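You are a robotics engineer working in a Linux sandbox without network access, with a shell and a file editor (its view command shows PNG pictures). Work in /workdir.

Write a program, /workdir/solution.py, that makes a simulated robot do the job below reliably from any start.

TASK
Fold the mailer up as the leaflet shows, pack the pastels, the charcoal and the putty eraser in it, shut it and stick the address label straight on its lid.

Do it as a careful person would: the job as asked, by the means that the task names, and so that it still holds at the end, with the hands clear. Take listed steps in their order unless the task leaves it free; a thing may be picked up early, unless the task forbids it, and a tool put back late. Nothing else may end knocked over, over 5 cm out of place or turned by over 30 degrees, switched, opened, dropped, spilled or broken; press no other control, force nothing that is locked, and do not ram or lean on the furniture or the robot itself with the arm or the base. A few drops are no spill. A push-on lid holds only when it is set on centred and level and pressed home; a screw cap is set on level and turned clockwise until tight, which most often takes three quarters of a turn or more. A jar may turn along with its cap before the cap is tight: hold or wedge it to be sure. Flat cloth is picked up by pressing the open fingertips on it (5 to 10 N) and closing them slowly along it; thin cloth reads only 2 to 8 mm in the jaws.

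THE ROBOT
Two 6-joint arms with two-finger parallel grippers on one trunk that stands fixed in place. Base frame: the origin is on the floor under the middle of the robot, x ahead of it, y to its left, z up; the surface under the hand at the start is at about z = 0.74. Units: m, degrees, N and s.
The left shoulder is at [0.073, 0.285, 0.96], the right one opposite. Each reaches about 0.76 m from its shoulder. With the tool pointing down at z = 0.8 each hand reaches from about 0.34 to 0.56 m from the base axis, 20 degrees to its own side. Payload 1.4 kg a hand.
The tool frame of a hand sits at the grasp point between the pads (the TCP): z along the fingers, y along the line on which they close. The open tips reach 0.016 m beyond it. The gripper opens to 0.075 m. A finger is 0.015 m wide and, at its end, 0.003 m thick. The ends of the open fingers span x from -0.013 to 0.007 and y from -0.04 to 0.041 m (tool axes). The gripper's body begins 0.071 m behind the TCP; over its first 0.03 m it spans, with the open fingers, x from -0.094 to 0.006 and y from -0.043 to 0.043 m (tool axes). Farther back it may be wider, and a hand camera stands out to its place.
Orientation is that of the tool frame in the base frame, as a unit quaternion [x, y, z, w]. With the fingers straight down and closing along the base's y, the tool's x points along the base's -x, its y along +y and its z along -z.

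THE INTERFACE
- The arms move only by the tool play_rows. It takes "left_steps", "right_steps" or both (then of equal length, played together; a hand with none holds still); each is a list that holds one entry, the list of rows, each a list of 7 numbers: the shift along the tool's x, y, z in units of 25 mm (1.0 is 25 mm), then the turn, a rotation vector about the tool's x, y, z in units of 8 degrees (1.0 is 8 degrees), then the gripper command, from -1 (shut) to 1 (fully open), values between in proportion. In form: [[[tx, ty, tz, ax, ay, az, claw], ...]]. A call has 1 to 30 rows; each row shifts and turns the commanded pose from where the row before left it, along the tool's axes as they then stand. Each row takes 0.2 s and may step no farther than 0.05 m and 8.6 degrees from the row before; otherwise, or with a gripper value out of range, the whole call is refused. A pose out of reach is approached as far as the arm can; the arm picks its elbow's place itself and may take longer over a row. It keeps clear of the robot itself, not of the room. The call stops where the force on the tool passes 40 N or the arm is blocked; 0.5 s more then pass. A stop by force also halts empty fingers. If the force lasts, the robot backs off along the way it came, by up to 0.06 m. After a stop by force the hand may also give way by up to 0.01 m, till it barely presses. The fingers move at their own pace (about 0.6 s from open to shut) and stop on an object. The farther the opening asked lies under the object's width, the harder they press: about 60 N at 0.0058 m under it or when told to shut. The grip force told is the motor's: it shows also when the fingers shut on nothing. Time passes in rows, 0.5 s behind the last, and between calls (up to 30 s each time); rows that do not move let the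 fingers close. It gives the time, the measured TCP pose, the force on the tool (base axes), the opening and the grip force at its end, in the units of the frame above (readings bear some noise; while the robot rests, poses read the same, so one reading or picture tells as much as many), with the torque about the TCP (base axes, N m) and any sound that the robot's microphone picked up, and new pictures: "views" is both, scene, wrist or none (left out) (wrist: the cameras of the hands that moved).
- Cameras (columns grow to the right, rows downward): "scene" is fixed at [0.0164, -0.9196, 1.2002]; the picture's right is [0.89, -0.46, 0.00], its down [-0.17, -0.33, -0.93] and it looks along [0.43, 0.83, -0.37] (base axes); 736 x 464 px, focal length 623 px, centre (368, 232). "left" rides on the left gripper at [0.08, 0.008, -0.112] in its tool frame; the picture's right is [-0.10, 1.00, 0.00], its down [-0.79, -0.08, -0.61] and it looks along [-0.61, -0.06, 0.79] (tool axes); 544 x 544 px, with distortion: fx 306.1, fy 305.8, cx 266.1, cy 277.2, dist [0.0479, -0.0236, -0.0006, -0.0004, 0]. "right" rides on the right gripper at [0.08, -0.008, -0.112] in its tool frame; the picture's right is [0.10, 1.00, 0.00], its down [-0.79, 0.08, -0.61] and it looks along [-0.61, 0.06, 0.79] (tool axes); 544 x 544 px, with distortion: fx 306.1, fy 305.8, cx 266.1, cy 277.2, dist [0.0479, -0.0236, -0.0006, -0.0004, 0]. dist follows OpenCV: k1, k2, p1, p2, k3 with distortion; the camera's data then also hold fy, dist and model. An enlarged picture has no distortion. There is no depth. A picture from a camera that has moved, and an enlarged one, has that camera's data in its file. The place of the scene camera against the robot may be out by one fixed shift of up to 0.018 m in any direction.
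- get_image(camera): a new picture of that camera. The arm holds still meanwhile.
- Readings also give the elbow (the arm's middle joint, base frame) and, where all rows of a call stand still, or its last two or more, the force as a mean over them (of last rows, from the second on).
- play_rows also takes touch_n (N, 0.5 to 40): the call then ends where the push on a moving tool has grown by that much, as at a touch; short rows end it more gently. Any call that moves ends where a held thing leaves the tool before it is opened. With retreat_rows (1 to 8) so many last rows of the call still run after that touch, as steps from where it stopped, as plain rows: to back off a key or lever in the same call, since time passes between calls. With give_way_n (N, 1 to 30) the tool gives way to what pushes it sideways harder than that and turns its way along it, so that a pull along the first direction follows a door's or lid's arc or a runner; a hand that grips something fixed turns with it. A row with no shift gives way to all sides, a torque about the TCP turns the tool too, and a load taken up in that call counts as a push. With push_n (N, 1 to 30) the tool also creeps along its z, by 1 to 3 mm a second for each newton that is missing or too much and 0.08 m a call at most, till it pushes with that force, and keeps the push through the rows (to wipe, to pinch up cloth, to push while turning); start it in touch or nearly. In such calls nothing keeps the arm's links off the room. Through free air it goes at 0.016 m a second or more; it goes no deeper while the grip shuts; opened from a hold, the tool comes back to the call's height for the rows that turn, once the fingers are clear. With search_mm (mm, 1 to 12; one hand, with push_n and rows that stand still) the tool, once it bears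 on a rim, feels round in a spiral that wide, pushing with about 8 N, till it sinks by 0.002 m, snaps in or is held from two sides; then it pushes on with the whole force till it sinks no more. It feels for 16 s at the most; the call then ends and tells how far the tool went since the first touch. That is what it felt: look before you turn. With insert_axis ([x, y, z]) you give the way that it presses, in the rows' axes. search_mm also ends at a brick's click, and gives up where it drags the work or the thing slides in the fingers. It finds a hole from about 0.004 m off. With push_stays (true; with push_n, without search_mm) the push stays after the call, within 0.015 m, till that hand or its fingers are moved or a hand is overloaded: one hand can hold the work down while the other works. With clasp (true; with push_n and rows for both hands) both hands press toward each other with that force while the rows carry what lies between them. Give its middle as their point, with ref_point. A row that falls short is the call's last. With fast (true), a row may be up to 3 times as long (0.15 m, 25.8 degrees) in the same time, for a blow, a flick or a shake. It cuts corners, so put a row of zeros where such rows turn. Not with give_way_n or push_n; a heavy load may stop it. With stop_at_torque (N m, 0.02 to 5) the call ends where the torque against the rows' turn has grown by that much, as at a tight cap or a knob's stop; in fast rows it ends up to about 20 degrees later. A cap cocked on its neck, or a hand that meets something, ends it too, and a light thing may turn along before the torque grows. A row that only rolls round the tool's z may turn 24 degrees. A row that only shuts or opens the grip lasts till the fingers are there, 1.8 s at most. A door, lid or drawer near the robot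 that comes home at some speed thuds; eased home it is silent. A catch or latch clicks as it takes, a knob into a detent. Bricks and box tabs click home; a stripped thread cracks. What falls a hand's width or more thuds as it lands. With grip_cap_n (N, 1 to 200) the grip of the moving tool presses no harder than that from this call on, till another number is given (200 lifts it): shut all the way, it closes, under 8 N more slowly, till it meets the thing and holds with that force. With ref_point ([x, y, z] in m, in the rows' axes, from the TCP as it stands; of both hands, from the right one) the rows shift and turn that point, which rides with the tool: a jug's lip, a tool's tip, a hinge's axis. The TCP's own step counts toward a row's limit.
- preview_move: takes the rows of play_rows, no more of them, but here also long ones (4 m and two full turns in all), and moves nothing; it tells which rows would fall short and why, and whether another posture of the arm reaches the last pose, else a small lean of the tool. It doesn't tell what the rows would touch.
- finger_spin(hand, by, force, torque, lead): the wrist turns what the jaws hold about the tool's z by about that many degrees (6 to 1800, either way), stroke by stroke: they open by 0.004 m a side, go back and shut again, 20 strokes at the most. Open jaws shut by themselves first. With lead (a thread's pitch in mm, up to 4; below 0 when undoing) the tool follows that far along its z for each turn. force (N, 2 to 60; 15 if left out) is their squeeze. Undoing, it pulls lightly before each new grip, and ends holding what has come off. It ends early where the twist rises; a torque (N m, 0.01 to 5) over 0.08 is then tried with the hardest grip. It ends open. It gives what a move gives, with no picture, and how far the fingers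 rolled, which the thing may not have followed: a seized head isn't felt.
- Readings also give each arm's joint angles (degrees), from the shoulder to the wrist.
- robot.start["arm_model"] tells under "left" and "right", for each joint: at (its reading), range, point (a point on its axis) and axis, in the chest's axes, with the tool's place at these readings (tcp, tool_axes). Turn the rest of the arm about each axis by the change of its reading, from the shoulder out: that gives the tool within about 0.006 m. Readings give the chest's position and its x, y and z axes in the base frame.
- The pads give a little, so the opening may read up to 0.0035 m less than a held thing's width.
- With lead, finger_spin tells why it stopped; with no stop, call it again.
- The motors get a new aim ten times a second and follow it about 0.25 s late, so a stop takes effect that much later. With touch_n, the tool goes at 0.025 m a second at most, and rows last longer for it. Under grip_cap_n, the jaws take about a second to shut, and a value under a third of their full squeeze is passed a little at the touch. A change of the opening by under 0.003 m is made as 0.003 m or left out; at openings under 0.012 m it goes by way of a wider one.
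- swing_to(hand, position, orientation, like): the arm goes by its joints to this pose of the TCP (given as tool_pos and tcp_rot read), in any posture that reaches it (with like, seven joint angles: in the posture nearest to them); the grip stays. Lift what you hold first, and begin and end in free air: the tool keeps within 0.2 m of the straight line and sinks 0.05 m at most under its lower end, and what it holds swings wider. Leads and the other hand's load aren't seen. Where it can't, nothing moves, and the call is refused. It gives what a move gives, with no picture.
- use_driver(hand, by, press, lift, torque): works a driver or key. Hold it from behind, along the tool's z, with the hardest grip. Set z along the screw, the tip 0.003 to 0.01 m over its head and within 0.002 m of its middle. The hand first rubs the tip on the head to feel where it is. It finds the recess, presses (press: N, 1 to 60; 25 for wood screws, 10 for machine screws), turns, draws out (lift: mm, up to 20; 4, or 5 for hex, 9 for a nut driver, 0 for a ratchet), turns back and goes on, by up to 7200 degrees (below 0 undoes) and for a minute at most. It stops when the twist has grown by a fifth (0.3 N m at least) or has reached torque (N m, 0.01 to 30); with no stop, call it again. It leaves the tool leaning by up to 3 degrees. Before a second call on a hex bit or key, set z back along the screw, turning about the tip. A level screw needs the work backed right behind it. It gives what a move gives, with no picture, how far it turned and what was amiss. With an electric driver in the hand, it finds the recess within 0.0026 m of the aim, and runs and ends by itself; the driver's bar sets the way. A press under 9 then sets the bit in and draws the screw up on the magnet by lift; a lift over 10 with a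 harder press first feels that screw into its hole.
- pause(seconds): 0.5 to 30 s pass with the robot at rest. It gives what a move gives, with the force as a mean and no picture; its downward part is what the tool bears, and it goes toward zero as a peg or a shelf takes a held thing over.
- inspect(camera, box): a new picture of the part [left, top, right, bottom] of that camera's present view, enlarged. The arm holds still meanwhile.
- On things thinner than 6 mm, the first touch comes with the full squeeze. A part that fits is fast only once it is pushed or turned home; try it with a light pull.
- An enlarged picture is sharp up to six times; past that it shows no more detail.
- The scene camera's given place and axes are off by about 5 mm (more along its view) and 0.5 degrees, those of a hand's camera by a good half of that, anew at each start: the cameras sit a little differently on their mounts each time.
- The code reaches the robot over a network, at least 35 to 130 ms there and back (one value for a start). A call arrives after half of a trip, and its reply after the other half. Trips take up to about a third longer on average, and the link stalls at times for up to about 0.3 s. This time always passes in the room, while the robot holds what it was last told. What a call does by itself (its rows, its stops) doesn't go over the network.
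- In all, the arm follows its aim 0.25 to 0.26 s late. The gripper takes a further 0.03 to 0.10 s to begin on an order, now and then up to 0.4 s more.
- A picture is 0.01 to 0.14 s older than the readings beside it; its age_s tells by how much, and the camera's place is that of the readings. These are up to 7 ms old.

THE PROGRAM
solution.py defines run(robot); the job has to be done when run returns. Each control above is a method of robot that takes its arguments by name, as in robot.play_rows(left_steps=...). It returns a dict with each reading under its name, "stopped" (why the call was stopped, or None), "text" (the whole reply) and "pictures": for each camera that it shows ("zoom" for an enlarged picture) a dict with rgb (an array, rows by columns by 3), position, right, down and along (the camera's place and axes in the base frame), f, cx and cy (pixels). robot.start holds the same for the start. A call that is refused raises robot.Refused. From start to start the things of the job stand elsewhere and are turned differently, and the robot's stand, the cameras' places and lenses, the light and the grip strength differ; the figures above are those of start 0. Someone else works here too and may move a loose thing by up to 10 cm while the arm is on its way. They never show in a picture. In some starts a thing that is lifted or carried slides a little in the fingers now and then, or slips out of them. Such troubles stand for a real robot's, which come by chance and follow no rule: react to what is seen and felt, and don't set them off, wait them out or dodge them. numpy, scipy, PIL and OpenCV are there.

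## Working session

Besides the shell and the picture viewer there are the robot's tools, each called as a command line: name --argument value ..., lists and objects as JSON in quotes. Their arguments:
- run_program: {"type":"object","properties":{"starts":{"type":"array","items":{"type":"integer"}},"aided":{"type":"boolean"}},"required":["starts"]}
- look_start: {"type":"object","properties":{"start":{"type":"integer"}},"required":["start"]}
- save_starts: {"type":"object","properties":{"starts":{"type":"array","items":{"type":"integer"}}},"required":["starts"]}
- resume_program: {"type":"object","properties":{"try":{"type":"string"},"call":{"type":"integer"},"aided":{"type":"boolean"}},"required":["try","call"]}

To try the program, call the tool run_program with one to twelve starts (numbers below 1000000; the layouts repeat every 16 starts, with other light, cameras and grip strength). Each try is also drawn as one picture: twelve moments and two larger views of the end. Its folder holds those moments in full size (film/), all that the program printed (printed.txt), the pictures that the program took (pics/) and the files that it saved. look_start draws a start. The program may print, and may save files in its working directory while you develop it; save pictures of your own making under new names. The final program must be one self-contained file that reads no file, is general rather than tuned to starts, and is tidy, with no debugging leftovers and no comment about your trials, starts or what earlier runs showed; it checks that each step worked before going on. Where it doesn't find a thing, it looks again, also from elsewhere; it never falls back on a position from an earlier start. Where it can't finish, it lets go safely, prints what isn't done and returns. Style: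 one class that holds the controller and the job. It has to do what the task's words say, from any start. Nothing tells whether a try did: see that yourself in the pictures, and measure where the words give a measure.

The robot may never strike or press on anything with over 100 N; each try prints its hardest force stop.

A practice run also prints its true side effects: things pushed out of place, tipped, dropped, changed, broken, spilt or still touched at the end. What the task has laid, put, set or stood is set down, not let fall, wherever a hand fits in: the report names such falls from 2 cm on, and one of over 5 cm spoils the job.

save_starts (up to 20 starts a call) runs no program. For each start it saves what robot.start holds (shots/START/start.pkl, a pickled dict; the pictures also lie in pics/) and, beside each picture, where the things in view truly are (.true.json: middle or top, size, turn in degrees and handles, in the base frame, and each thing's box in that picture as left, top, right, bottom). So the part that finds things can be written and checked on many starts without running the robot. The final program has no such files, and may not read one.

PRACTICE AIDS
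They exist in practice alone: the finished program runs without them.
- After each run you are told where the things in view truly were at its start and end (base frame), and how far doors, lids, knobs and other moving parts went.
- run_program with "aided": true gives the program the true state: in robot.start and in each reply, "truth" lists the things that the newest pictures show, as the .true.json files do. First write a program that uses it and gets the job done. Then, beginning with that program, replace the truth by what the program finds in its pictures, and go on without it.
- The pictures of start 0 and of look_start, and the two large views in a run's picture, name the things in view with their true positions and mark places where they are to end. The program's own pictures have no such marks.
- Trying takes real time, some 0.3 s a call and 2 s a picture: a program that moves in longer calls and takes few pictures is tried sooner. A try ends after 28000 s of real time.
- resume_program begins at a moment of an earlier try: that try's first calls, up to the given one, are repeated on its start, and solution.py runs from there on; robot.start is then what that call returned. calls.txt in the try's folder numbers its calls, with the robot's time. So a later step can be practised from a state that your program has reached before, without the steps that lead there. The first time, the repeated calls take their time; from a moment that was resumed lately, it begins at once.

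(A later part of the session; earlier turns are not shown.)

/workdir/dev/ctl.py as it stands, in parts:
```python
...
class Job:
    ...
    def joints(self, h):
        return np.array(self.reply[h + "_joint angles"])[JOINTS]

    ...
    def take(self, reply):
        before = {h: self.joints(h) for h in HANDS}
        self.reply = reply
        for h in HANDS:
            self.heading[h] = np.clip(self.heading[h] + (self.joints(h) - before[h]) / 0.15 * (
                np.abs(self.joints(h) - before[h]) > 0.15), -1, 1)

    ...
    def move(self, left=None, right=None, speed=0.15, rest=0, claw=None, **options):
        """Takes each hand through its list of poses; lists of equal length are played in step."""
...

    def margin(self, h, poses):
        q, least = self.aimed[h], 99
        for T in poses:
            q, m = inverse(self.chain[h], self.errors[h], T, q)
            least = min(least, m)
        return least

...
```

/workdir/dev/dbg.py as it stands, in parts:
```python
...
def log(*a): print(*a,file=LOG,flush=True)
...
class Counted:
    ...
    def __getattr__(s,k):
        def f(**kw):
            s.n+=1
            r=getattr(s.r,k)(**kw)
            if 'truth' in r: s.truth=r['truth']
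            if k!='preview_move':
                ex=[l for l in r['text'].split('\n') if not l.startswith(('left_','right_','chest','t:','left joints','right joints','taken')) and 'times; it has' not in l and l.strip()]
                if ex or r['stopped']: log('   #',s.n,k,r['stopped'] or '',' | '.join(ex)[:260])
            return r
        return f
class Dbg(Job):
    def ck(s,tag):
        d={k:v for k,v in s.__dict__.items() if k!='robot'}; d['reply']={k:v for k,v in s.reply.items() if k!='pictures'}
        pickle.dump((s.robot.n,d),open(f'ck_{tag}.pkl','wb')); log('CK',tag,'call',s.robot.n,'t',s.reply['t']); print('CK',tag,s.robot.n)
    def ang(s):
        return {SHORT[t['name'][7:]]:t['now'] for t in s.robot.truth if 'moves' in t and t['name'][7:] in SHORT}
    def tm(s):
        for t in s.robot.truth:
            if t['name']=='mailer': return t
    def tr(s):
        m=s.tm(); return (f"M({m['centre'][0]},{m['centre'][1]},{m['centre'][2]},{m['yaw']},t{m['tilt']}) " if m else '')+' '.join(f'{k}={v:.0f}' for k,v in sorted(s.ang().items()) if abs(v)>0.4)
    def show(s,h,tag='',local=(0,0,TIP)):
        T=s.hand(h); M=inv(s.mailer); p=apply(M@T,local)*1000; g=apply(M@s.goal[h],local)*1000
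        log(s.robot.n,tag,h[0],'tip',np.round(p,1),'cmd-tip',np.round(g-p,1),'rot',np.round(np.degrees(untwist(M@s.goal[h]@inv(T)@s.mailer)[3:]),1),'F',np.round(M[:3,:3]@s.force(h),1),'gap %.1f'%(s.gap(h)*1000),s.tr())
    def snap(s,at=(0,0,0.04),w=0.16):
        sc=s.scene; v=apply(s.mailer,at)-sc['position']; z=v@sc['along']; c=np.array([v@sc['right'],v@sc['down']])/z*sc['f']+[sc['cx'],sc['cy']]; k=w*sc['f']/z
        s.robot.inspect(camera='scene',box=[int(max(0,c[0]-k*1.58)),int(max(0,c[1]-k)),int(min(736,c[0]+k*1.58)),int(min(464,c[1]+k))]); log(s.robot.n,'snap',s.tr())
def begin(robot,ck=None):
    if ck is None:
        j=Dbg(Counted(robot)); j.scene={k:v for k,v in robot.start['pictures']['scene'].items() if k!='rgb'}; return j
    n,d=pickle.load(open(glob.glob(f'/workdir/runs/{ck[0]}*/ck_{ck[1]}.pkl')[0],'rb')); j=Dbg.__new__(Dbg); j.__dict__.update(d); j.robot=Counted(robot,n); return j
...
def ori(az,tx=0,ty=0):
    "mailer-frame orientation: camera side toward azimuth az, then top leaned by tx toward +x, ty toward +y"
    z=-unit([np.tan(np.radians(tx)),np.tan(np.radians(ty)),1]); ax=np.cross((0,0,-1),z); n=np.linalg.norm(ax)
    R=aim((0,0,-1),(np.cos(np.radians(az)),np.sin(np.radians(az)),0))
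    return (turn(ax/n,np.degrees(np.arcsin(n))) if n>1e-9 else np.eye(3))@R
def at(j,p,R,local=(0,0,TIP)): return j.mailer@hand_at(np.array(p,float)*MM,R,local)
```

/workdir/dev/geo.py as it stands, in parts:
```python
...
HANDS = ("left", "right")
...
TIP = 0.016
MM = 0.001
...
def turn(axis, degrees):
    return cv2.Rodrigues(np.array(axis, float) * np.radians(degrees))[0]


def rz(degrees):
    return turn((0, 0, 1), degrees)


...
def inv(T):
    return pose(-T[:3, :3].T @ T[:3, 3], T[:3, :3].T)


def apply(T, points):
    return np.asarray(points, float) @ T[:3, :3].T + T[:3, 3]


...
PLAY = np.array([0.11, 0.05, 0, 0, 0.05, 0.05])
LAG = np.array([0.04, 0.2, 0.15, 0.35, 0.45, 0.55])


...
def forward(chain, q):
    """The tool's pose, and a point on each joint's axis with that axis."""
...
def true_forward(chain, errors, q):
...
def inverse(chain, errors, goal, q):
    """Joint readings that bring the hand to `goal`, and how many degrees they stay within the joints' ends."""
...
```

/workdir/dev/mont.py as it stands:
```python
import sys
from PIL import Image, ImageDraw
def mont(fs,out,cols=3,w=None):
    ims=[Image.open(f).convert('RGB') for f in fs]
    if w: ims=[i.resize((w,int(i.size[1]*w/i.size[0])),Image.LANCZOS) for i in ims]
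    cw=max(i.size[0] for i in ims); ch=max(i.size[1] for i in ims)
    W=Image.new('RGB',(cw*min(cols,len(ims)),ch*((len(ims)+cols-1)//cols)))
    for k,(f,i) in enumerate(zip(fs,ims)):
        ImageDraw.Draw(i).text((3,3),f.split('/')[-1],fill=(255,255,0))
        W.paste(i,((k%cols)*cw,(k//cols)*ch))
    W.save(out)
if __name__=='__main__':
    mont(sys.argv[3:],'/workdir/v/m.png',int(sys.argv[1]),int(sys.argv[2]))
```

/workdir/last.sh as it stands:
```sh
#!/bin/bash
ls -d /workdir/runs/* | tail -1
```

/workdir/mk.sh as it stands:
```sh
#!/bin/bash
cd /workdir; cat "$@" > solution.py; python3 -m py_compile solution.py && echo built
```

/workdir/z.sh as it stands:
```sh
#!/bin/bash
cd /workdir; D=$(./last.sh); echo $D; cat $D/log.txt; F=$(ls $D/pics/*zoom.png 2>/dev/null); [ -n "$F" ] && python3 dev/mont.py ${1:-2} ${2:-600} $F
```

```bash
cd /workdir
sed -i "s/and 'times; it has' not in l/and 'times; it has' not in l and 'stops so far' not in l/" dev/dbg.py
cat > dev/e.py <<'EOF'
def exp(robot):
    j=begin(robot,('011','hold'))
    RR=ori(-90,20,0); f=(0,0,TIP); Y=0
    j.move(right=[at(j,(250,Y,40),RR,f),at(j,(250,Y,6),RR,f)],claw={'right':-1},rest=1)
    j.move(right=at(j,(250,Y,-2),RR,f),speed=0.03); j.show('right','down',f)
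    j.move(right=at(j,(232,Y,-1),RR,f),speed=0.06); j.show('right','push',f)
    arc=lambda t,r=128:at(j,(98+r*np.cos(np.radians(t)),Y,r*np.sin(np.radians(t))),RR,f)
    j.move(right=[arc(5,134),arc(15,132)],speed=0.1); j.show('right','15',f)
    last=15
    for t in (30,60,90,115):
        j.move(right=[arc(u) for u in range(last+10,t,10)]+[arc(t)],speed=0.1); j.show('right',str(t),f)
        j.take(j.robot.pause(seconds=1)); j.show('right','held',f)
        if t in(30,90): j.snap((130,0,60)*np.array(MM),0.12)
        last=max(t-70,4)
        j.move(right=[arc(u) for u in range(t-10,last,-10)]+[arc(last)],speed=0.1); j.show('right','released',f)
        j.take(j.robot.pause(seconds=5)); j.show('right','5s',f)
    j.take(j.robot.pause(seconds=30)); j.show('right','30s',f)
    j.snap((130,0,60)*np.array(MM),0.12)
EOF
./mk.sh dev/geo.py dev/ctl.py dev/dbg.py dev/e.py
```

```text
built
```

resume_program --try "011_start13" --call 16 --aided true

```text
start 13: the program ran to its end; ended at 111 s after 24 calls; force stops 0; side effects: kit mailer is still touched; picture: runs/012_start13/film.png
truly, at the start (base frame, m): mailer middle [0.376, 0.023, 0.741], turned -99.0 degrees; pastels middle [0.502, -0.299, 0.757], turned -73.0 degrees; mailer inside top [0.38, 0.023, 0.743], turned -99.0 degrees; charcoal middle [0.429, -0.317, 0.756], turned -79.0 degrees; putty eraser middle [0.369, -0.342, 0.756], turned -68.0 degrees; label middle [0.398, 0.38, 0.815], turned -90.0 degrees; mailer front wall middle [0.283, 0.038, 0.741], turned to 0.0 degrees (shut 90.0, open 0.0); mailer right inner wall middle [0.343, -0.185, 0.741], turned to 0.0 degrees (shut 90.0, open 0.0); mailer right wall top middle [0.349, -0.147, 0.741], turned to 0.0 degrees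 (shut 90.0, open 0.0); mailer left front ear middle [0.303, 0.158, 0.741], turned to -0.0 degrees (shut 90.0, open 0.0); mailer right outer wall middle [0.355, -0.109, 0.741], turned to -0.0 degrees (shut 90.0, open 0.0); mailer right front ear middle [0.265, -0.082, 0.741], turned to -0.0 degrees (shut 90.0, open 0.0); picking board middle [0.439, -0.315, 0.744], turned -76.0 degrees; mailer left outer wall middle [0.397, 0.156, 0.741], turned to -0.0 degrees (shut 90.0, open 0.0); mailer right back ear middle [0.449, -0.111, 0.741], turned to 0.0 degrees (shut 90.0, open 0.0); mailer left wall top middle [0.403, 0.194, 0.741], turned to 0.0 degrees (shut 90.0, open 0.0)
truly, at the end (base frame, m): mailer middle [0.376, 0.023, 0.741], turned -99.0 degrees; pastels middle [0.502, -0.299, 0.757], turned -73.0 degrees; mailer inside top [0.38, 0.022, 0.743], turned -99.0 degrees; charcoal middle [0.429, -0.317, 0.756], turned -79.0 degrees; putty eraser middle [0.369, -0.342, 0.756], turned -68.0 degrees; label middle [0.398, 0.38, 0.815], turned -90.0 degrees; mailer front wall middle [0.283, 0.038, 0.741], turned to 0.0 degrees (shut 90.0, open 0.0); mailer back wall middle [0.47, 0.008, 0.741], turned to 0.0 degrees (shut 90.0, open 0.0); mailer right inner wall middle [0.343, -0.185, 0.742], turned to -0.2 degrees (shut 90.0, open 0.0); mailer right wall top middle [0.349, -0.148, 0.742], turned to -0.3 degrees (shut 90.0, open 0.0); mailer right outer wall middle [0.355, -0.109, 0.742], turned to 0.4 degrees (shut 90.0, open 0.0); mailer left outer wall middle [0.397, 0.155, 0.741], turned to 0.0 degrees (shut 90.0, open 0.0); mailer left front ear middle [0.303, 0.157, 0.741], turned to 0.0 degrees (shut 90.0, open 0.0); mailer left back ear middle [0.487, 0.128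, 0.741], turned to 0.0 degrees (shut 90.0, open 0.0); mailer right front ear middle [0.265, -0.082, 0.741], turned to 0.0 degrees (shut 90.0, open 0.0); mailer right back ear middle [0.449, -0.111, 0.741], turned to 0.0 degrees (shut 90.0, open 0.0)
truly, parts that move: mailer front wall turns from 90 (shut) to 0 (open) degrees: 0 at the start, 0 to 0 on the way, 0 at the end; mailer right inner wall turns from 90 (shut) to 0 (open) degrees: 0 at the start, -0.2 to 0 on the way, -0.2 at the end; mailer right wall top turns from 90 (shut) to 0 (open) degrees: 0 at the start, -0.3 to 0 on the way, -0.3 at the end; mailer left front ear turns from 90 (shut) to 0 (open) degrees: -0 at the start, -0 to -0 on the way, 0 at the end; mailer right outer wall turns from 90 (shut) to 0 (open) degrees: -0 at the start, -0 to 0.4 on the way, 0.4 at the end; mailer right front ear turns from 90 (shut) to 0 (open) degrees: -0 at the start, -0 to -0 on the way, 0 at the end; mailer left outer wall turns from 90 (shut) to 0 (open) degrees: -0 at the start, -0 to -0 on the way, 0 at the end; mailer right back ear turns from 90 (shut) to 0 (open) degrees: 0 at the start, 0 to 0 on the way, 0 at the end
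```

```bash
cd /workdir && ./z.sh 3 450
```

```text
/workdir/runs/012_start13
18 down r tip [253.6  -0.5  -0.1] cmd-tip [-3.6  0.5 -1.9] rot [-0.2  0.6 -0.1] F [-0.5 -1.1  2.4] gap 0.0 M(0.376,0.023,0.741,-99.0,t0) 
19 push r tip [244.7  -2.2  -1.8] cmd-tip [-12.7   2.2   0.8] rot [-0.2  2.9 -1.1] F [ 8.2 -1.7  8.5] gap 0.0 M(0.376,0.023,0.741,-99.0,t0) 
20 15 r tip [235.3  -2.9  28.4] cmd-tip [-9.8  2.9  5.8] rot [-0.   2.8 -0.7] F [ 0.4  0.4 -1.7] gap 0.0 M(0.376,0.023,0.741,-99.0,t0) 
21 30 r tip [210.7   0.4  61.9] cmd-tip [-1.9 -0.4  2.1] rot [-0.6  0.5 -0.3] F [-0.5  1.1 -2. ] gap 0.0 M(0.376,0.023,0.741,-99.0,t0) 
22 held r tip [211.2  -1.5  62.6] cmd-tip [-2.3  1.5  1.4] rot [-0.2  0.6 -0.3] F [ 0.2  0.  -2.5] gap 0.0 M(0.376,0.023,0.741,-99.0,t0) 
23 snap M(0.376,0.023,0.741,-99.0,t0) 
24 released r tip [228.2  -2.5  10.6] cmd-tip [-2.5  2.5 -1.7] rot [0.5 0.8 0.3] F [-0.9 -0.1  2. ] gap 0.0 M(0.376,0.023,0.741,-99.0,t0) 
25 5s r tip [227.5  -0.3  10.3] cmd-tip [-1.8  0.3 -1.4] rot [-0.   0.6  0.3] F [-0.2 -1.1  2.6] gap 0.0 M(0.376,0.023,0.741,-99.0,t0) 
26 60 r tip [161.9   1.1 107.7] cmd-tip [ 0.1 -1.1  3.1] rot [-0.1 -0.5 -0.5] F [-0.3 -0.2 -1.8] gap 0.0 M(0.376,0.023,0.741,-99.0,t0) 
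27 held r tip [162.1   0.7 108.6] cmd-tip [-0.1 -0.7  2.2] rot [ 0.1 -0.5 -0.3] F [ 0.1 -0.8 -1.4] gap 0.0 M(0.376,0.023,0.741,-99.0,t0) 
28 released r tip [226.7  -2.2  10. ] cmd-tip [-1.   2.2 -1. ] rot [0.6 0.8 0.5] F [-1.  -0.2  1. ] gap 0.0 M(0.376,0.023,0.741,-99.0,t0) 
29 5s r tip [225.9  -0.    9.8] cmd-tip [-0.2  0.  -0.9] rot [0.1 0.6 0.4] F [-0.8 -1.5  2.3] gap 0.0 M(0.376,0.023,0.741,-99.0,t0) 
30 90 r tip [ 95.7   2.4 129.3] cmd-tip [ 2.3 -2.4 -1.3] rot [-0.5 -0.9 -0.6] F [ 2.8 -3.7 -0.4] gap 0.0 M(0.376,0.023,0.741,-99.0,t0) 
31 held r tip [ 95.9   2.1 129.1] cmd-tip [ 2.1 -2.1 -1.1] rot [-0.4 -0.7 -0.4] F [ 2.7 -4.  -0.1] gap 0.0 M(0.376,0.023,0.741,-99.0,t0) 
32 snap M(0.376,0.023,0.741,-99.0,t0) 
33 released r tip [218.8  -1.2  44.5] cmd-tip [-0.6  1.2 -0.7] rot [0.4 0.8 0.5] F [-1.1 -0.5  2.3] gap 0.0 M(0.376,0.023,0.741,-99.0,t0) 
34 5s r tip [218.2  -0.4  43.3] cmd-tip [0.1 0.4 0.5] rot [0.2 0.6 0.3] F [-0.4  1.   2.4] gap 0.0 M(0.376,0.023,0.741,-99.0,t0) 
   # 35 play_rows  right hand out of reach, approached as far as the arm can: row 18 (row 18: the arm would meet the other arm; short by 0.006 m and 0.0 degrees)
35 115 r tip [ 62.3   0.3 123.4] cmd-tip [0. 0. 0.] rot [-0.  0. -0.] F [ 6.3 -3.2 -0.6] gap 0.0 M(0.376,0.023,0.741,-99.0,t0) 
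36 held r tip [ 62.2   0.5 123.3] cmd-tip [ 0.1 -0.1  0.1] rot [0.2 0.1 0.1] F [ 5.8 -4.   0.5] gap 0.0 M(0.376,0.023,0.741,-99.0,t0) 
37 released r tip [187.1  -1.1  87.9] cmd-tip [1.4 1.1 2.6] rot [0.4 0.8 0.2] F [-1.   0.2  1.1] gap 0.0 M(0.376,0.023,0.741,-99.0,t0) 
38 5s r tip [187.4  -0.8  87.5] cmd-tip [1.1 0.8 3. ] rot [0.4 0.7 0.4] F [-1.1  0.7  1.8] gap 0.0 M(0.376,0.023,0.741,-99.0,t0) 
39 30s r tip [187.4  -0.8  87.5] cmd-tip [1.1 0.8 3. ] rot [0.4 0.7 0.4] F [-0.4  0.4  2.1] gap 0.0 M(0.376,0.023,0.741,-99.0,t0) 
40 snap M(0.376,0.023,0.741,-99.0,t0) 
```

```bash
cd /workdir && cat runs/012_start13/calls.txt | sed -n 15,26p; ls runs/012_start13/film; python3 - <<'EOF'
from PIL import Image
import glob
f=sorted(glob.glob('/workdir/runs/012_start13/film/*.png'))[:4]
im=[Image.open(x) for x in f]; print(im[0].size)
W=Image.new('RGB',(4*330,260))
for i,x in enumerate(im): W.paste(x.crop((390,190,560,320)).resize((330,260),Image.LANCZOS),(i*330,0))
W.save('/workdir/v/m.png')
EOF
```

```text
15 22.7 s play_rows
16 23.5 s play_rows
17 25.8 s play_rows
18 26.8 s play_rows
19 27.8 s play_rows
20 28.9 s play_rows
21 30.1 s play_rows
22 31.7 s pause
23 31.7 s inspect
24 33.3 s play_rows
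25 38.9 s pause
26 41.6 s play_rows
00_16s.png
01_23s.png
02_28s.png
03_33s.png
04_39s.png
05_46s.png
06_57s.png
07_66s.png
08_72s.png
09_81s.png
10_111s.png
11_111s.png
(640, 400)
```

View /workdir/v/m.png

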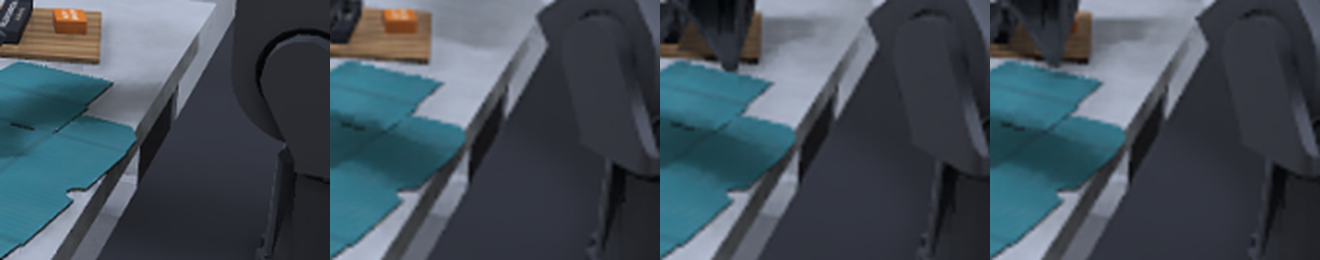

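```bash
cd /workdir && python3 - <<'EOF'
s=open('dev/dbg.py').read()
s=s.replace("class Dbg(Job):\n","""class Dbg(Job):
    def take(s,reply):
        Job.take(s,reply)
        with open('dyn.txt','a') as f:
            for h in HANDS:
                q=s.joints(h); T,P,A=forward(s.chain[h],q); J=np.vstack([np.cross(A,T[:3,3]-P).T,A.T])
                print(s.robot.n,int(h=='right'),int(bool(reply['stopped'])),*np.round(s.aimed[h]-q,3),*np.round(J.T@np.r_[reply[h+'_wrist_force'],reply[h+'_ft_torque']],4),file=f)
""")
open('dev/dbg.py','w').write(s)
EOF
cat > dev/e.py <<'EOF'
def exp(robot):
    j=begin(robot,('011','hold'))
    RR=ori(-90,20,0); Y=0; s=np.sign(RR[0,1]); f=(0,0.0375*s,TIP)
    j.move(right=[at(j,(248,Y,40),RR,f),at(j,(248,Y,6),RR,f)],claw={'right':1},rest=1)
    j.move(right=at(j,(248,Y,-2),RR,f),speed=0.03); j.show('right','down',f)
    j.move(right=at(j,(222,Y,0),RR,f),speed=0.06); j.show('right','push',f)
    arc=lambda t,r=124:at(j,(98+r*np.cos(np.radians(t)),Y,r*np.sin(np.radians(t))),RR,f)
    for t in (6,12,18,24):
        j.move(right=arc(t),speed=0.1); j.show('right',str(t),f)
    last=24
    for t in (30,60,90):
        j.move(right=[arc(u) for u in range(last+10,t,10)]+[arc(t)],speed=0.1); j.show('right',str(t),f)
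        j.take(j.robot.pause(seconds=1)); j.show('right','held',f)
        j.snap((130,0,60)*np.array(MM),0.12)
        last=max(t-70,4)
        j.move(right=[arc(u) for u in range(t-10,last,-10)]+[arc(last)],speed=0.1); j.show('right','released',f)
        j.take(j.robot.pause(seconds=5)); j.show('right','5s',f)
EOF
./mk.sh dev/geo.py dev/ctl.py dev/dbg.py dev/e.py
```

```text
built
```

resume_program --try "011_start13" --call 16 --aided true

```text
start 13: the program ran to its end; ended at 65 s after 22 calls; force stops 0; side effects: kit mailer is still touched; picture: runs/013_start13/film.png
truly, at the start (base frame, m): mailer middle [0.376, 0.023, 0.741], turned -99.0 degrees; pastels middle [0.502, -0.299, 0.757], turned -73.0 degrees; mailer inside top [0.38, 0.023, 0.743], turned -99.0 degrees; charcoal middle [0.429, -0.317, 0.756], turned -79.0 degrees; putty eraser middle [0.369, -0.342, 0.756], turned -68.0 degrees; label middle [0.398, 0.38, 0.815], turned -90.0 degrees; mailer front wall middle [0.283, 0.038, 0.741], turned to 0.0 degrees (shut 90.0, open 0.0); mailer right inner wall middle [0.343, -0.185, 0.741], turned to 0.0 degrees (shut 90.0, open 0.0); mailer right wall top middle [0.349, -0.147, 0.741], turned to 0.0 degrees (shut 90.0, open 0.0); mailer left front ear middle [0.303, 0.158, 0.741], turned to -0.0 degrees (shut 90.0, open 0.0); mailer right outer wall middle [0.355, -0.109, 0.741], turned to -0.0 degrees (shut 90.0, open 0.0); mailer right front ear middle [0.265, -0.082, 0.741], turned to -0.0 degrees (shut 90.0, open 0.0); picking board middle [0.439, -0.315, 0.744], turned -76.0 degrees; mailer left outer wall middle [0.397, 0.156, 0.741], turned to -0.0 degrees (shut 90.0, open 0.0); mailer right back ear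 middle [0.449, -0.111, 0.741], turned to 0.0 degrees (shut 90.0, open 0.0); mailer left wall top middle [0.403, 0.194, 0.741], turned to 0.0 degrees (shut 90.0, open 0.0)
truly, at the end (base frame, m): mailer middle [0.376, 0.023, 0.741], turned -99.0 degrees; pastels middle [0.502, -0.299, 0.757], turned -73.0 degrees; mailer inside top [0.38, 0.023, 0.743], turned -99.0 degrees; charcoal middle [0.429, -0.317, 0.756], turned -79.0 degrees; putty eraser middle [0.369, -0.342, 0.756], turned -68.0 degrees; label middle [0.398, 0.38, 0.815], turned -90.0 degrees; mailer front wall middle [0.283, 0.038, 0.741], turned to 0.0 degrees (shut 90.0, open 0.0); mailer back wall middle [0.469, 0.008, 0.741], turned to 0.0 degrees (shut 90.0, open 0.0); mailer left outer wall middle [0.397, 0.156, 0.741], turned to 0.0 degrees (shut 90.0, open 0.0); mailer right outer wall middle [0.355, -0.109, 0.742], turned to 0.7 degrees (shut 90.0, open 0.0); mailer left front ear middle [0.303, 0.158, 0.741], turned to 0.0 degrees (shut 90.0, open 0.0); mailer left back ear middle [0.487, 0.128, 0.741], turned to 0.0 degrees (shut 90.0, open 0.0); mailer right front ear middle [0.265, -0.082, 0.741], turned to 0.0 degrees (shut 90.0, open 0.0); mailer right back ear middle [0.449, -0.111, 0.741], turned to 0.0 degrees (shut 90.0, open 0.0); mailer right wall top middle [0.349, -0.148, 0.742], turned to -0.3 degrees (shut 90.0, open 0.0); mailer left wall top middle [0.403, 0.194, 0.741], turned to -0.0 degrees (shut 90.0, open 0.0)
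truly, parts that move: mailer front wall turns from 90 (shut) to 0 (open) degrees: 0 at the start, 0 to 0 on the way, 0 at the end; mailer right inner wall turns from 90 (shut) to 0 (open) degrees: 0 at the start, -0.2 to 7.8 on the way, -0.2 at the end; mailer right wall top turns from 90 (shut) to 0 (open) degrees: 0 at the start, -0.3 to 7.8 on the way, -0.3 at the end; mailer left front ear turns from 90 (shut) to 0 (open) degrees: -0 at the start, -0 to -0 on the way, 0 at the end; mailer right outer wall turns from 90 (shut) to 0 (open) degrees: -0 at the start, -0 to 1.5 on the way, 0.7 at the end; mailer right front ear turns from 90 (shut) to 0 (open) degrees: -0 at the start, -0 to -0 on the way, 0 at the end; mailer left outer wall turns from 90 (shut) to 0 (open) degrees: -0 at the start, -0 to -0 on the way, 0 at the end; mailer right back ear turns from 90 (shut) to 0 (open) degrees: 0 at the start, 0 to 0 on the way, 0 at the end
```

```bash
cd /workdir && ./z.sh 3 450; python3 - <<'EOF'
import numpy as np,glob
d=np.loadtxt(sorted(glob.glob('/workdir/runs/*/dyn.txt'))[-1])
for k in range(6):
    x=np.radians(d[:,3+k]);y=d[:,9+k]; r=d[:,1]==1
    a=np.polyfit(x[r],y[r],1); print(k,a.round(2),np.std(y[r]-np.polyval(a,x[r])).round(3),np.std(y[r]).round(3))
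EOF
```

```text
/workdir/runs/013_start13
18 down r tip [251.9   0.9   0.3] cmd-tip [-3.9 -0.9 -2.3] rot [-0.1  0.7 -0.3] F [ 0.8 -0.3  2.2] gap 75.0 M(0.376,0.023,0.741,-99.0,t0) 
19 push r tip [242.   -1.3  -0.9] cmd-tip [-20.    1.3   0.9] rot [-0.4  4.4 -1.2] F [ 9.1 -3.2  3.1] gap 75.0 M(0.376,0.023,0.741,-99.0,t0) 
20 6 r tip [241.6  -1.5   7.7] cmd-tip [-20.3   1.5   5.3] rot [-0.4  4.8 -1.1] F [ 6.5  0.9 -2.8] gap 75.0 M(0.376,0.023,0.741,-99.0,t0) innerR=2 outerR=2 topR=2
21 12 r tip [238.8  -1.7  21.8] cmd-tip [-19.6   1.7   4. ] rot [-0.4  4.8 -1.1] F [ 6.2  1.7 -1. ] gap 75.0 M(0.376,0.023,0.741,-99.0,t0) innerR=8 outerR=1 topR=8
22 18 r tip [221.3  -0.8  35.7] cmd-tip [-5.4  0.8  2.6] rot [-0.2  1.5 -0.5] F [ 0.7  0.5 -1.4] gap 75.0 M(0.376,0.023,0.741,-99.0,t0) outerR=1
23 24 r tip [213.6   2.3  47.6] cmd-tip [-2.3 -2.3  2.8] rot [-0.8  0.6 -0.2] F [ 0.5  1.4 -2.5] gap 75.0 M(0.376,0.023,0.741,-99.0,t0) outerR=1
24 30 r tip [208.6   1.7  57.2] cmd-tip [-3.2 -1.7  4.8] rot [-0.5  0.5 -0.3] F [-0.  -0.3 -2.4] gap 75.0 M(0.376,0.023,0.741,-99.0,t0) outerR=1
25 held r tip [209.3   0.6  58.1] cmd-tip [-3.9 -0.6  3.9] rot [-0.2  0.8 -0.3] F [ 1.1  0.4 -3. ] gap 75.0 M(0.376,0.023,0.741,-99.0,t0) outerR=1
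26 snap M(0.376,0.023,0.741,-99.0,t0) outerR=1
27 released r tip [224.6  -2.1  10.9] cmd-tip [-2.9  2.1 -2.2] rot [0.3 1.  0.4] F [-0.5 -1.3  1.8] gap 75.0 M(0.376,0.023,0.741,-99.0,t0) outerR=1
28 5s r tip [223.7  -0.   10. ] cmd-tip [-2.   0.  -1.4] rot [-0.   0.7  0.4] F [-0.6 -0.6  2. ] gap 75.0 M(0.376,0.023,0.741,-99.0,t0) outerR=1
29 60 r tip [159.    0.7 104.9] cmd-tip [ 1.  -0.7  2.5] rot [-0.2 -0.6 -0.6] F [ 1.4 -0.9 -1.6] gap 75.0 M(0.376,0.023,0.741,-99.0,t0) outerR=1
30 held r tip [159.7  -0.5 105.4] cmd-tip [0.3 0.5 1.9] rot [ 0.1 -0.3 -0.4] F [ 1.2 -0.2 -1.6] gap 75.0 M(0.376,0.023,0.741,-99.0,t0) outerR=1
31 snap M(0.376,0.023,0.741,-99.0,t0) outerR=1
32 released r tip [224.6  -1.   11.5] cmd-tip [-2.9  1.  -2.8] rot [0.3 1.  0.4] F [-1.   0.5  1.5] gap 75.0 M(0.376,0.023,0.741,-99.0,t0) outerR=1
33 5s r tip [223.6   0.8  10.9] cmd-tip [-1.9 -0.8 -2.3] rot [-0.1  0.7  0.4] F [-0.6 -0.8  3.2] gap 75.0 M(0.376,0.023,0.741,-99.0,t0) outerR=1
   # 34 play_rows  right hand out of reach, approached as far as the arm can: row 16 (row 16: the arm would meet the other arm; short by 0.01 m and 0.0 degrees) | the left forearm leant on something, up to 8 N
34 90 r tip [129.8   0.5 120.9] cmd-tip [0. 0. 0.] rot [ 0. -0.  0.] F [10.4 -3.4  3.4] gap 74.5 M(0.376,0.023,0.741,-99.0,t0) outerR=1
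   # 35 pause  the left forearm leant on something, up to 8 N
35 held r tip [129.9   0.3 121.3] cmd-tip [-0.   0.2 -0.4] rot [0.1 0.2 0.1] F [10.7 -2.5  1.7] gap 74.5 M(0.376,0.023,0.741,-99.0,t0) outerR=1
36 snap M(0.376,0.023,0.741,-99.0,t0) outerR=1
   # 37 play_rows  right hand out of reach, approached as far as the arm can: row 1 (row 1: the arm would meet the other arm; short by 0.009 m and 2.0 degrees) | the left forearm leant on something, up to 8 N
37 released r tip [129.9   0.3 121.3] cmd-tip [0. 0. 0.] rot [ 0. -0. -0.] F [11.6 -3.6  2.3] gap 74.5 M(0.376,0.023,0.741,-99.0,t0) outerR=1
   # 38 pause  the left forearm leant on something, up to 8 N
38 5s r tip [129.9   0.2 121.3] cmd-tip [-0.   0.1  0. ] rot [ 0. -0. -0.] F [10.2 -3.4  2.3] gap 74.5 M(0.376,0.023,0.741,-99.0,t0) outerR=1
0 [ 5.57 -0.73] 0.991 1.034
1 [-35.16   0.14] 0.489 0.64
2 [2.77 0.64] 0.714 0.749
3 [-4.33  0.38] 0.547 0.621
4 [-11.79   0.06] 0.288 0.44
5 [-0.45 -0.09] 0.151 0.153
```

```bash
cd /workdir && python3 - <<'EOF'
import numpy as np,glob
np.set_printoptions(precision=2,suppress=True,linewidth=200)
d=np.loadtxt(sorted(glob.glob('/workdir/runs/*/dyn.txt'))[-1])
r=(d[:,1]==1)&(d[:,0]<34)
print(d[r][:8,[0]+list(range(3,15))]); print(d[d[:,1]==0][:2,3:])
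for k in range(6):
    x=np.radians(d[:,3+k]);y=d[:,9+k]
    a=np.polyfit(x[r],y[r],1); print(k,a.round(2),np.std(y[r]-np.polyval(a,x[r])).round(3),np.std(y[r]).round(3))
EOF
cat > dev/e.py <<'EOF'
def wz(j,h,local,w=50):
    c=apply(inv(j.mount[h]),local); u,v=c[:2]/c[2]*306+(266,277)
    j.robot.inspect(camera=h,box=[int(max(0,u-w)),int(max(0,v-w)),int(min(544,u+w)),int(min(544,v+w))])
def exp(robot):
    j=begin(robot,('011','hold'))
    RR=ori(-90,20,0); Y=0; s=np.sign(RR[0,1]); f=(0,0.0375*s,TIP)
    j.move(right=[at(j,(248,Y,40),RR,f),at(j,(248,Y,6),RR,f)],claw={'right':1},rest=1)
    j.move(right=at(j,(248,Y,-2),RR,f),speed=0.03); j.show('right','down',f)
    j.move(right=at(j,(222,Y,0),RR,f),speed=0.06); j.show('right','push',f); wz(j,'right',f)
    arc=lambda t,r=124:at(j,(98+r*np.cos(np.radians(t)),Y,r*np.sin(np.radians(t))),RR,f)
    for t in (6,12,13.5,15,16.5,18,20):
        j.move(right=arc(t),speed=0.1); j.show('right',str(t),f); wz(j,'right',f)
EOF
./mk.sh dev/geo.py dev/ctl.py dev/dbg.py dev/e.py
```

```text
[[17.    0.2   0.48  0.13 -1.09 -0.65  0.67  0.17  0.03  0.84  0.67 -0.02 -0.04]
 [18.    0.2   0.38  0.28 -1.   -0.65  0.67 -0.09 -0.44 -0.05  0.21  0.   -0.04]
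 [19.    0.45  0.4  -0.47 -1.9  -4.12  2.33 -1.72  0.36  2.21  1.53  1.07 -0.4 ]
 [20.    0.35 -0.25 -0.52 -1.18 -4.5   2.14 -1.77  1.01  1.03  0.26  1.24 -0.37]
 [21.    0.18  0.   -0.42 -1.49 -4.56  1.98 -1.81  0.36  0.43  0.12  1.2  -0.36]
 [22.   -0.18 -0.01 -0.36 -0.17 -1.39  0.55 -0.23  0.4   0.21 -0.03  0.33 -0.1 ]
 [23.   -0.04 -0.16 -0.32  0.85 -0.68  0.42 -0.32  0.54  0.02 -0.31  0.41 -0.15]
 [24.    0.09 -0.32 -0.58  1.02 -0.54  0.58  0.12  0.69  0.53 -0.    0.21 -0.11]]
[[-0.06  1.84 -0.3  -1.98 -0.53 -0.77  0.   -9.61 -4.09  0.86 -0.02  0.14]
 [-0.06  1.84 -0.3  -1.98 -0.53 -0.77 -0.03 -9.65 -4.11  0.86 -0.01  0.14]]
0 [-164.32   -0.05] 0.586 0.729
1 [-91.89   0.35] 0.307 0.543
2 [-69.61   0.17] 0.508 0.644
3 [-13.19   0.12] 0.349 0.412
4 [-14.93  -0.05] 0.251 0.487
5 [-10.88   0.02] 0.052 0.171
built
```

resume_program --try "011_start13" --call 16 --aided true

```text
start 13: the program ran to its end; ended at 34 s after 18 calls; force stops 0; side effects: kit mailer is still touched; picture: runs/014_start13/film.png
truly, at the start (base frame, m): mailer middle [0.376, 0.023, 0.741], turned -99.0 degrees; pastels middle [0.502, -0.299, 0.757], turned -73.0 degrees; mailer inside top [0.38, 0.023, 0.743], turned -99.0 degrees; charcoal middle [0.429, -0.317, 0.756], turned -79.0 degrees; putty eraser middle [0.369, -0.342, 0.756], turned -68.0 degrees; label middle [0.398, 0.38, 0.815], turned -90.0 degrees; mailer front wall middle [0.283, 0.038, 0.741], turned to 0.0 degrees (shut 90.0, open 0.0); mailer right inner wall middle [0.343, -0.185, 0.741], turned to 0.0 degrees (shut 90.0, open 0.0); mailer right wall top middle [0.349, -0.147, 0.741], turned to 0.0 degrees (shut 90.0, open 0.0); mailer left front ear middle [0.303, 0.158, 0.741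], turned to -0.0 degrees (shut 90.0, open 0.0); mailer right outer wall middle [0.355, -0.109, 0.741], turned to -0.0 degrees (shut 90.0, open 0.0); mailer right front ear middle [0.265, -0.082, 0.741], turned to -0.0 degrees (shut 90.0, open 0.0); picking board middle [0.439, -0.315, 0.744], turned -76.0 degrees; mailer left outer wall middle [0.397, 0.156, 0.741], turned to -0.0 degrees (shut 90.0, open 0.0); mailer right back ear middle [0.449, -0.111, 0.741], turned to 0.0 degrees (shut 90.0, open 0.0); mailer left wall top middle [0.403, 0.194, 0.741], turned to 0.0 degrees (shut 90.0, open 0.0)
truly, at the end (base frame, m): mailer middle [0.376, 0.023, 0.741], turned -99.0 degrees; pastels middle [0.502, -0.299, 0.757], turned -73.0 degrees; mailer inside top [0.38, 0.023, 0.743], turned -99.0 degrees; charcoal middle [0.429, -0.317, 0.756], turned -79.0 degrees; putty eraser middle [0.369, -0.342, 0.756], turned -68.0 degrees; label middle [0.398, 0.38, 0.815], turned -90.0 degrees; mailer right inner wall middle [0.343, -0.185, 0.743], turned to 0.0 degrees (shut 90.0, open 0.0); mailer right wall top middle [0.349, -0.147, 0.742], turned to -0.0 degrees (shut 90.0, open 0.0); mailer right outer wall middle [0.355, -0.109, 0.742], turned to 0.6 degrees (shut 90.0, open 0.0); mailer front wall middle [0.283, 0.038, 0.741], turned to 0.0 degrees (shut 90.0, open 0.0); mailer back wall middle [0.469, 0.008, 0.741], turned to 0.0 degrees (shut 90.0, open 0.0); mailer left outer wall middle [0.397, 0.156, 0.742], turned to 0.0 degrees (shut 90.0, open 0.0); mailer right front ear middle [0.265, -0.082, 0.741], turned to 0.0 degrees (shut 90.0, open 0.0); mailer right back ear middle [0.449, -0.111, 0.741], turned to 0.0 degrees (shut 90.0, open 0.0); mailer left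 front ear middle [0.303, 0.158, 0.741], turned to 0.0 degrees (shut 90.0, open 0.0); mailer left back ear middle [0.487, 0.129, 0.741], turned to 0.0 degrees (shut 90.0, open 0.0)
truly, parts that move: mailer front wall turns from 90 (shut) to 0 (open) degrees: 0 at the start, 0 to 0 on the way, 0 at the end; mailer right inner wall turns from 90 (shut) to 0 (open) degrees: 0 at the start, 0 to 10.8 on the way, 0 at the end; mailer right wall top turns from 90 (shut) to 0 (open) degrees: 0 at the start, 0 to 11.1 on the way, -0 at the end; mailer left front ear turns from 90 (shut) to 0 (open) degrees: -0 at the start, -0 to -0 on the way, 0 at the end; mailer right outer wall turns from 90 (shut) to 0 (open) degrees: -0 at the start, -0 to 4.8 on the way, 0.6 at the end; mailer right front ear turns from 90 (shut) to 0 (open) degrees: -0 at the start, -0 to -0 on the way, 0 at the end; mailer left outer wall turns from 90 (shut) to 0 (open) degrees: -0 at the start, -0 to -0 on the way, 0 at the end; mailer right back ear turns from 90 (shut) to 0 (open) degrees: 0 at the start, 0 to 0 on the way, 0 at the end
```

```bash
cd /workdir && ./z.sh 4 340
```

```text
/workdir/runs/014_start13
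18 down r tip [251.9   0.9   0.3] cmd-tip [-3.9 -0.9 -2.3] rot [-0.1  0.7 -0.3] F [ 0.8 -0.3  2.2] gap 75.0 M(0.376,0.023,0.741,-99.0,t0) 
19 push r tip [242.   -0.9  -1.2] cmd-tip [-20.    0.9   1.2] rot [-0.5  4.5 -1.2] F [ 9.  -3.   3.2] gap 75.0 M(0.376,0.023,0.741,-99.0,t0) 
21 6 r tip [241.4  -0.9   7.8] cmd-tip [-20.    0.9   5.1] rot [-0.7  4.9 -1.2] F [ 6.9  0.4 -2.5] gap 75.0 M(0.376,0.023,0.741,-99.0,t0) innerR=2 outerR=2 topR=2
23 12 r tip [238.8  -1.3  21.9] cmd-tip [-19.5   1.3   3.9] rot [-0.4  4.9 -1.1] F [ 6.7  0.9 -1.3] gap 75.0 M(0.376,0.023,0.741,-99.0,t0) innerR=8 outerR=2 topR=8
25 13.5 r tip [237.9  -1.4  24.4] cmd-tip [-19.4   1.4   4.5] rot [-0.4  4.9 -1. ] F [ 7.3  1.4 -1.7] gap 75.0 M(0.376,0.023,0.741,-99.0,t0) innerR=9 outerR=1 topR=9
27 15 r tip [237.1  -1.3  27.7] cmd-tip [-19.3   1.3   4.4] rot [-0.3  5.  -0.8] F [ 5.6  1.1 -2.5] gap 75.0 M(0.376,0.023,0.741,-99.0,t0) innerR=10 outerR=2 topR=10
29 16.5 r tip [236.4  -1.5  29.9] cmd-tip [-19.5   1.5   5.3] rot [-0.4  4.9 -0.7] F [ 6.  -0.1 -2.5] gap 75.0 M(0.376,0.023,0.741,-99.0,t0) innerR=10 outerR=2 topR=10
31 18 r tip [235.6  -1.7  33. ] cmd-tip [-19.7   1.7   5.3] rot [-0.2  5.  -0.7] F [ 5.4  0.6 -2.5] gap 75.0 M(0.376,0.023,0.741,-99.0,t0) innerR=11 outerR=3 topR=11
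33 20 r tip [234.7  -1.7  37.7] cmd-tip [-20.2   1.7   4.8] rot [-0.   4.8 -0.6] F [ 5.5 -0.3 -2.2] gap 75.0 M(0.376,0.023,0.741,-99.0,t0) innerR=11 outerR=5 topR=11
```

View /workdir/v/m.png

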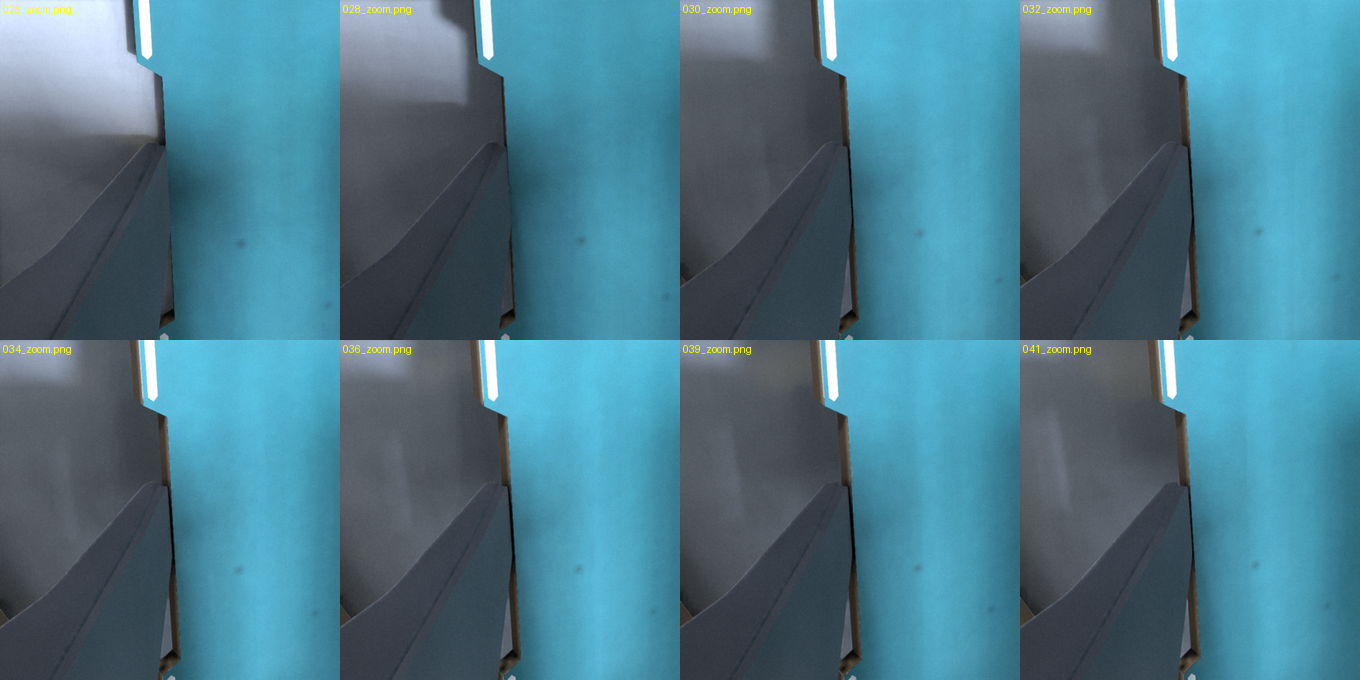

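```bash
cd /workdir
python3 - <<'EOF'
s=open('dev/geo.py').read()
s=s.replace("LAG = np.array([0.04, 0.2, 0.15, 0.35, 0.45, 0.55])\n","STIFFNESS = np.array([250, 300, 300, 18, 13, 11])\n")
open('dev/geo.py','w').write(s)
s=open('dev/ctl.py').read()
s=s.replace("    def margin(self, h, poses):","""    def pressing(self, h, goal, force, local=(0, 0, TIP)):
        \"\"\"The pose to command so that the hand rests at `goal` while its point `local` pushes with `force`.\"\"\"
        q = inverse(self.chain[h], self.errors[h], goal, self.aimed[h])[0]
        T, points, axes = forward(self.chain[h], q)
        torque = np.cross(axes, apply(T, local) - points) @ force
        return true_forward(self.chain[h], self.errors[h], q + np.degrees(torque / STIFFNESS))

    def margin(self, h, poses):""")
open('dev/ctl.py','w').write(s)
s=open('dev/dbg.py').read()
s+='''
def wz(j,h,local,w=50):
    c=apply(inv(j.mount[h]),local); u,v=c[:2]/c[2]*306+(266,277)
    j.robot.inspect(camera=h,box=[int(max(0,u-w)),int(max(0,v-w)),int(min(544,u+w)),int(min(544,v+w))])
def pr(j,h,p,R,F,local=(0,0,TIP)): return j.pressing(h,at(j,p,R,local),j.mailer[:3,:3]@np.array(F,float),local)
def rx(a): return turn((1,0,0),a)
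def ry(a): return turn((0,1,0),a)
'''
open('dev/dbg.py','w').write(s)
EOF
cat > dev/e.py <<'EOF'
def exp(robot):
    j=begin(robot,('011','hold')); h='right'
    R0=ori(-90,20,0); s=np.sign(R0[0,1]); A=(-0.0075,0.0375*s,TIP); Y=7
    R=rz(10)@rx(-10)@R0
    log(R@np.array([0.0145,0,0])*1000)
    j.move(right=[at(j,(248,Y,40),R,A),at(j,(248,Y,6),R,A)],claw={h:1},rest=1)
    j.move(right=at(j,(248,Y,-2),R,A),speed=0.03); j.show(h,'down',A)
    j.move(right=pr(j,h,(244,Y,-1),R,(-5,0,-1),A),speed=0.06); j.show(h,'push',A)
    j.move(right=pr(j,h,(243,Y,18),R,(-5,0,0),A),speed=0.06); j.show(h,'lift',A); wz(j,h,A)
    R=rz(10)@rx(15)@R0
    j.move(right=pr(j,h,(243,Y,18),R,(-5,0,0),A)); j.show(h,'roll',A); wz(j,h,A)
    R=rz(-10)@rx(15)@R0
    j.move(right=pr(j,h,(243,Y,18),R,(-5,0,0),A)); j.show(h,'yaw',A); wz(j,h,A)
    R=rz(-10)@rx(15)@ry(15)@R0
    arc=lambda t,r=124:at(j,(98+r*np.cos(np.radians(t)),Y,r*np.sin(np.radians(t))),R,A)
    for t in (12,18,24,30,40):
        j.move(right=arc(t),speed=0.1); j.show('right',str(t),A)
    wz(j,h,A); j.snap((130,0,60)*np.array(MM),0.12); j.ck('up')
EOF
./mk.sh dev/geo.py dev/ctl.py dev/dbg.py dev/e.py
```

```text
built
```

resume_program --try "011_start13" --call 16 --aided true

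```text
start 13: the program ran to its end; ended at 36 s after 16 calls; force stops 0; side effects: kit mailer is still touched; picture: runs/015_start13/film.png
truly, at the start (base frame, m): mailer middle [0.376, 0.023, 0.741], turned -99.0 degrees; pastels middle [0.502, -0.299, 0.757], turned -73.0 degrees; mailer inside top [0.38, 0.023, 0.743], turned -99.0 degrees; charcoal middle [0.429, -0.317, 0.756], turned -79.0 degrees; putty eraser middle [0.369, -0.342, 0.756], turned -68.0 degrees; label middle [0.398, 0.38, 0.815], turned -90.0 degrees; mailer front wall middle [0.283, 0.038, 0.741], turned to 0.0 degrees (shut 90.0, open 0.0); mailer right inner wall middle [0.343, -0.185, 0.741], turned to 0.0 degrees (shut 90.0, open 0.0); mailer right wall top middle [0.349, -0.147, 0.741], turned to 0.0 degrees (shut 90.0, open 0.0); mailer left front ear middle [0.303, 0.158, 0.741], turned to -0.0 degrees (shut 90.0, open 0.0); mailer right outer wall middle [0.355, -0.109, 0.741], turned to -0.0 degrees (shut 90.0, open 0.0); mailer right front ear middle [0.265, -0.082, 0.741], turned to -0.0 degrees (shut 90.0, open 0.0); picking board middle [0.439, -0.315, 0.744], turned -76.0 degrees; mailer left outer wall middle [0.397, 0.156, 0.741], turned to -0.0 degrees (shut 90.0, open 0.0); mailer right back ear middle [0.449, -0.111, 0.741], turned to 0.0 degrees (shut 90.0, open 0.0); mailer left wall top middle [0.403, 0.194, 0.741], turned to 0.0 degrees (shut 90.0, open 0.0)
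truly, at the end (base frame, m): mailer middle [0.376, 0.023, 0.741], turned -99.0 degrees; pastels middle [0.502, -0.299, 0.757], turned -73.0 degrees; mailer inside top [0.38, 0.023, 0.743], turned -99.0 degrees; charcoal middle [0.429, -0.317, 0.756], turned -79.0 degrees; putty eraser middle [0.369, -0.342, 0.756], turned -68.0 degrees; label middle [0.398, 0.38, 0.815], turned -90.0 degrees; mailer front wall middle [0.283, 0.038, 0.741], turned to 0.0 degrees (shut 90.0, open 0.0); mailer back wall middle [0.469, 0.008, 0.741], turned to 0.0 degrees (shut 90.0, open 0.0); mailer right wall top middle [0.349, -0.148, 0.742], turned to -0.0 degrees (shut 90.0, open 0.0); mailer right outer wall middle [0.355, -0.109, 0.742], turned to 0.0 degrees (shut 90.0, open 0.0); mailer right inner wall middle [0.343, -0.185, 0.742], turned to 0.0 degrees (shut 90.0, open 0.0); mailer left outer wall middle [0.397, 0.156, 0.741], turned to 0.0 degrees (shut 90.0, open 0.0); mailer left front ear middle [0.303, 0.158, 0.741], turned to 0.0 degrees (shut 90.0, open 0.0); mailer right front ear middle [0.265, -0.082, 0.741], turned to 0.0 degrees (shut 90.0, open 0.0); mailer left back ear middle [0.487, 0.129, 0.741], turned to 0.0 degrees (shut 90.0, open 0.0); mailer right back ear middle [0.449, -0.111, 0.741], turned to 0.0 degrees (shut 90.0, open 0.0)
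truly, parts that move: mailer front wall turns from 90 (shut) to 0 (open) degrees: 0 at the start, 0 to 0 on the way, 0 at the end; mailer right inner wall turns from 90 (shut) to 0 (open) degrees: 0 at the start, 0 to 0 on the way, 0 at the end; mailer right wall top turns from 90 (shut) to 0 (open) degrees: 0 at the start, 0 to 0 on the way, -0 at the end; mailer left front ear turns from 90 (shut) to 0 (open) degrees: -0 at the start, -0 to -0 on the way, 0 at the end; mailer right outer wall turns from 90 (shut) to 0 (open) degrees: -0 at the start, -0 to -0 on the way, 0 at the end; mailer right front ear turns from 90 (shut) to 0 (open) degrees: -0 at the start, -0 to -0 on the way, 0 at the end; mailer left outer wall turns from 90 (shut) to 0 (open) degrees: -0 at the start, -0 to -0 on the way, 0 at the end; mailer right back ear turns from 90 (shut) to 0 (open) degrees: 0 at the start, 0 to 0 on the way, 0 at the end
CK up 32
```

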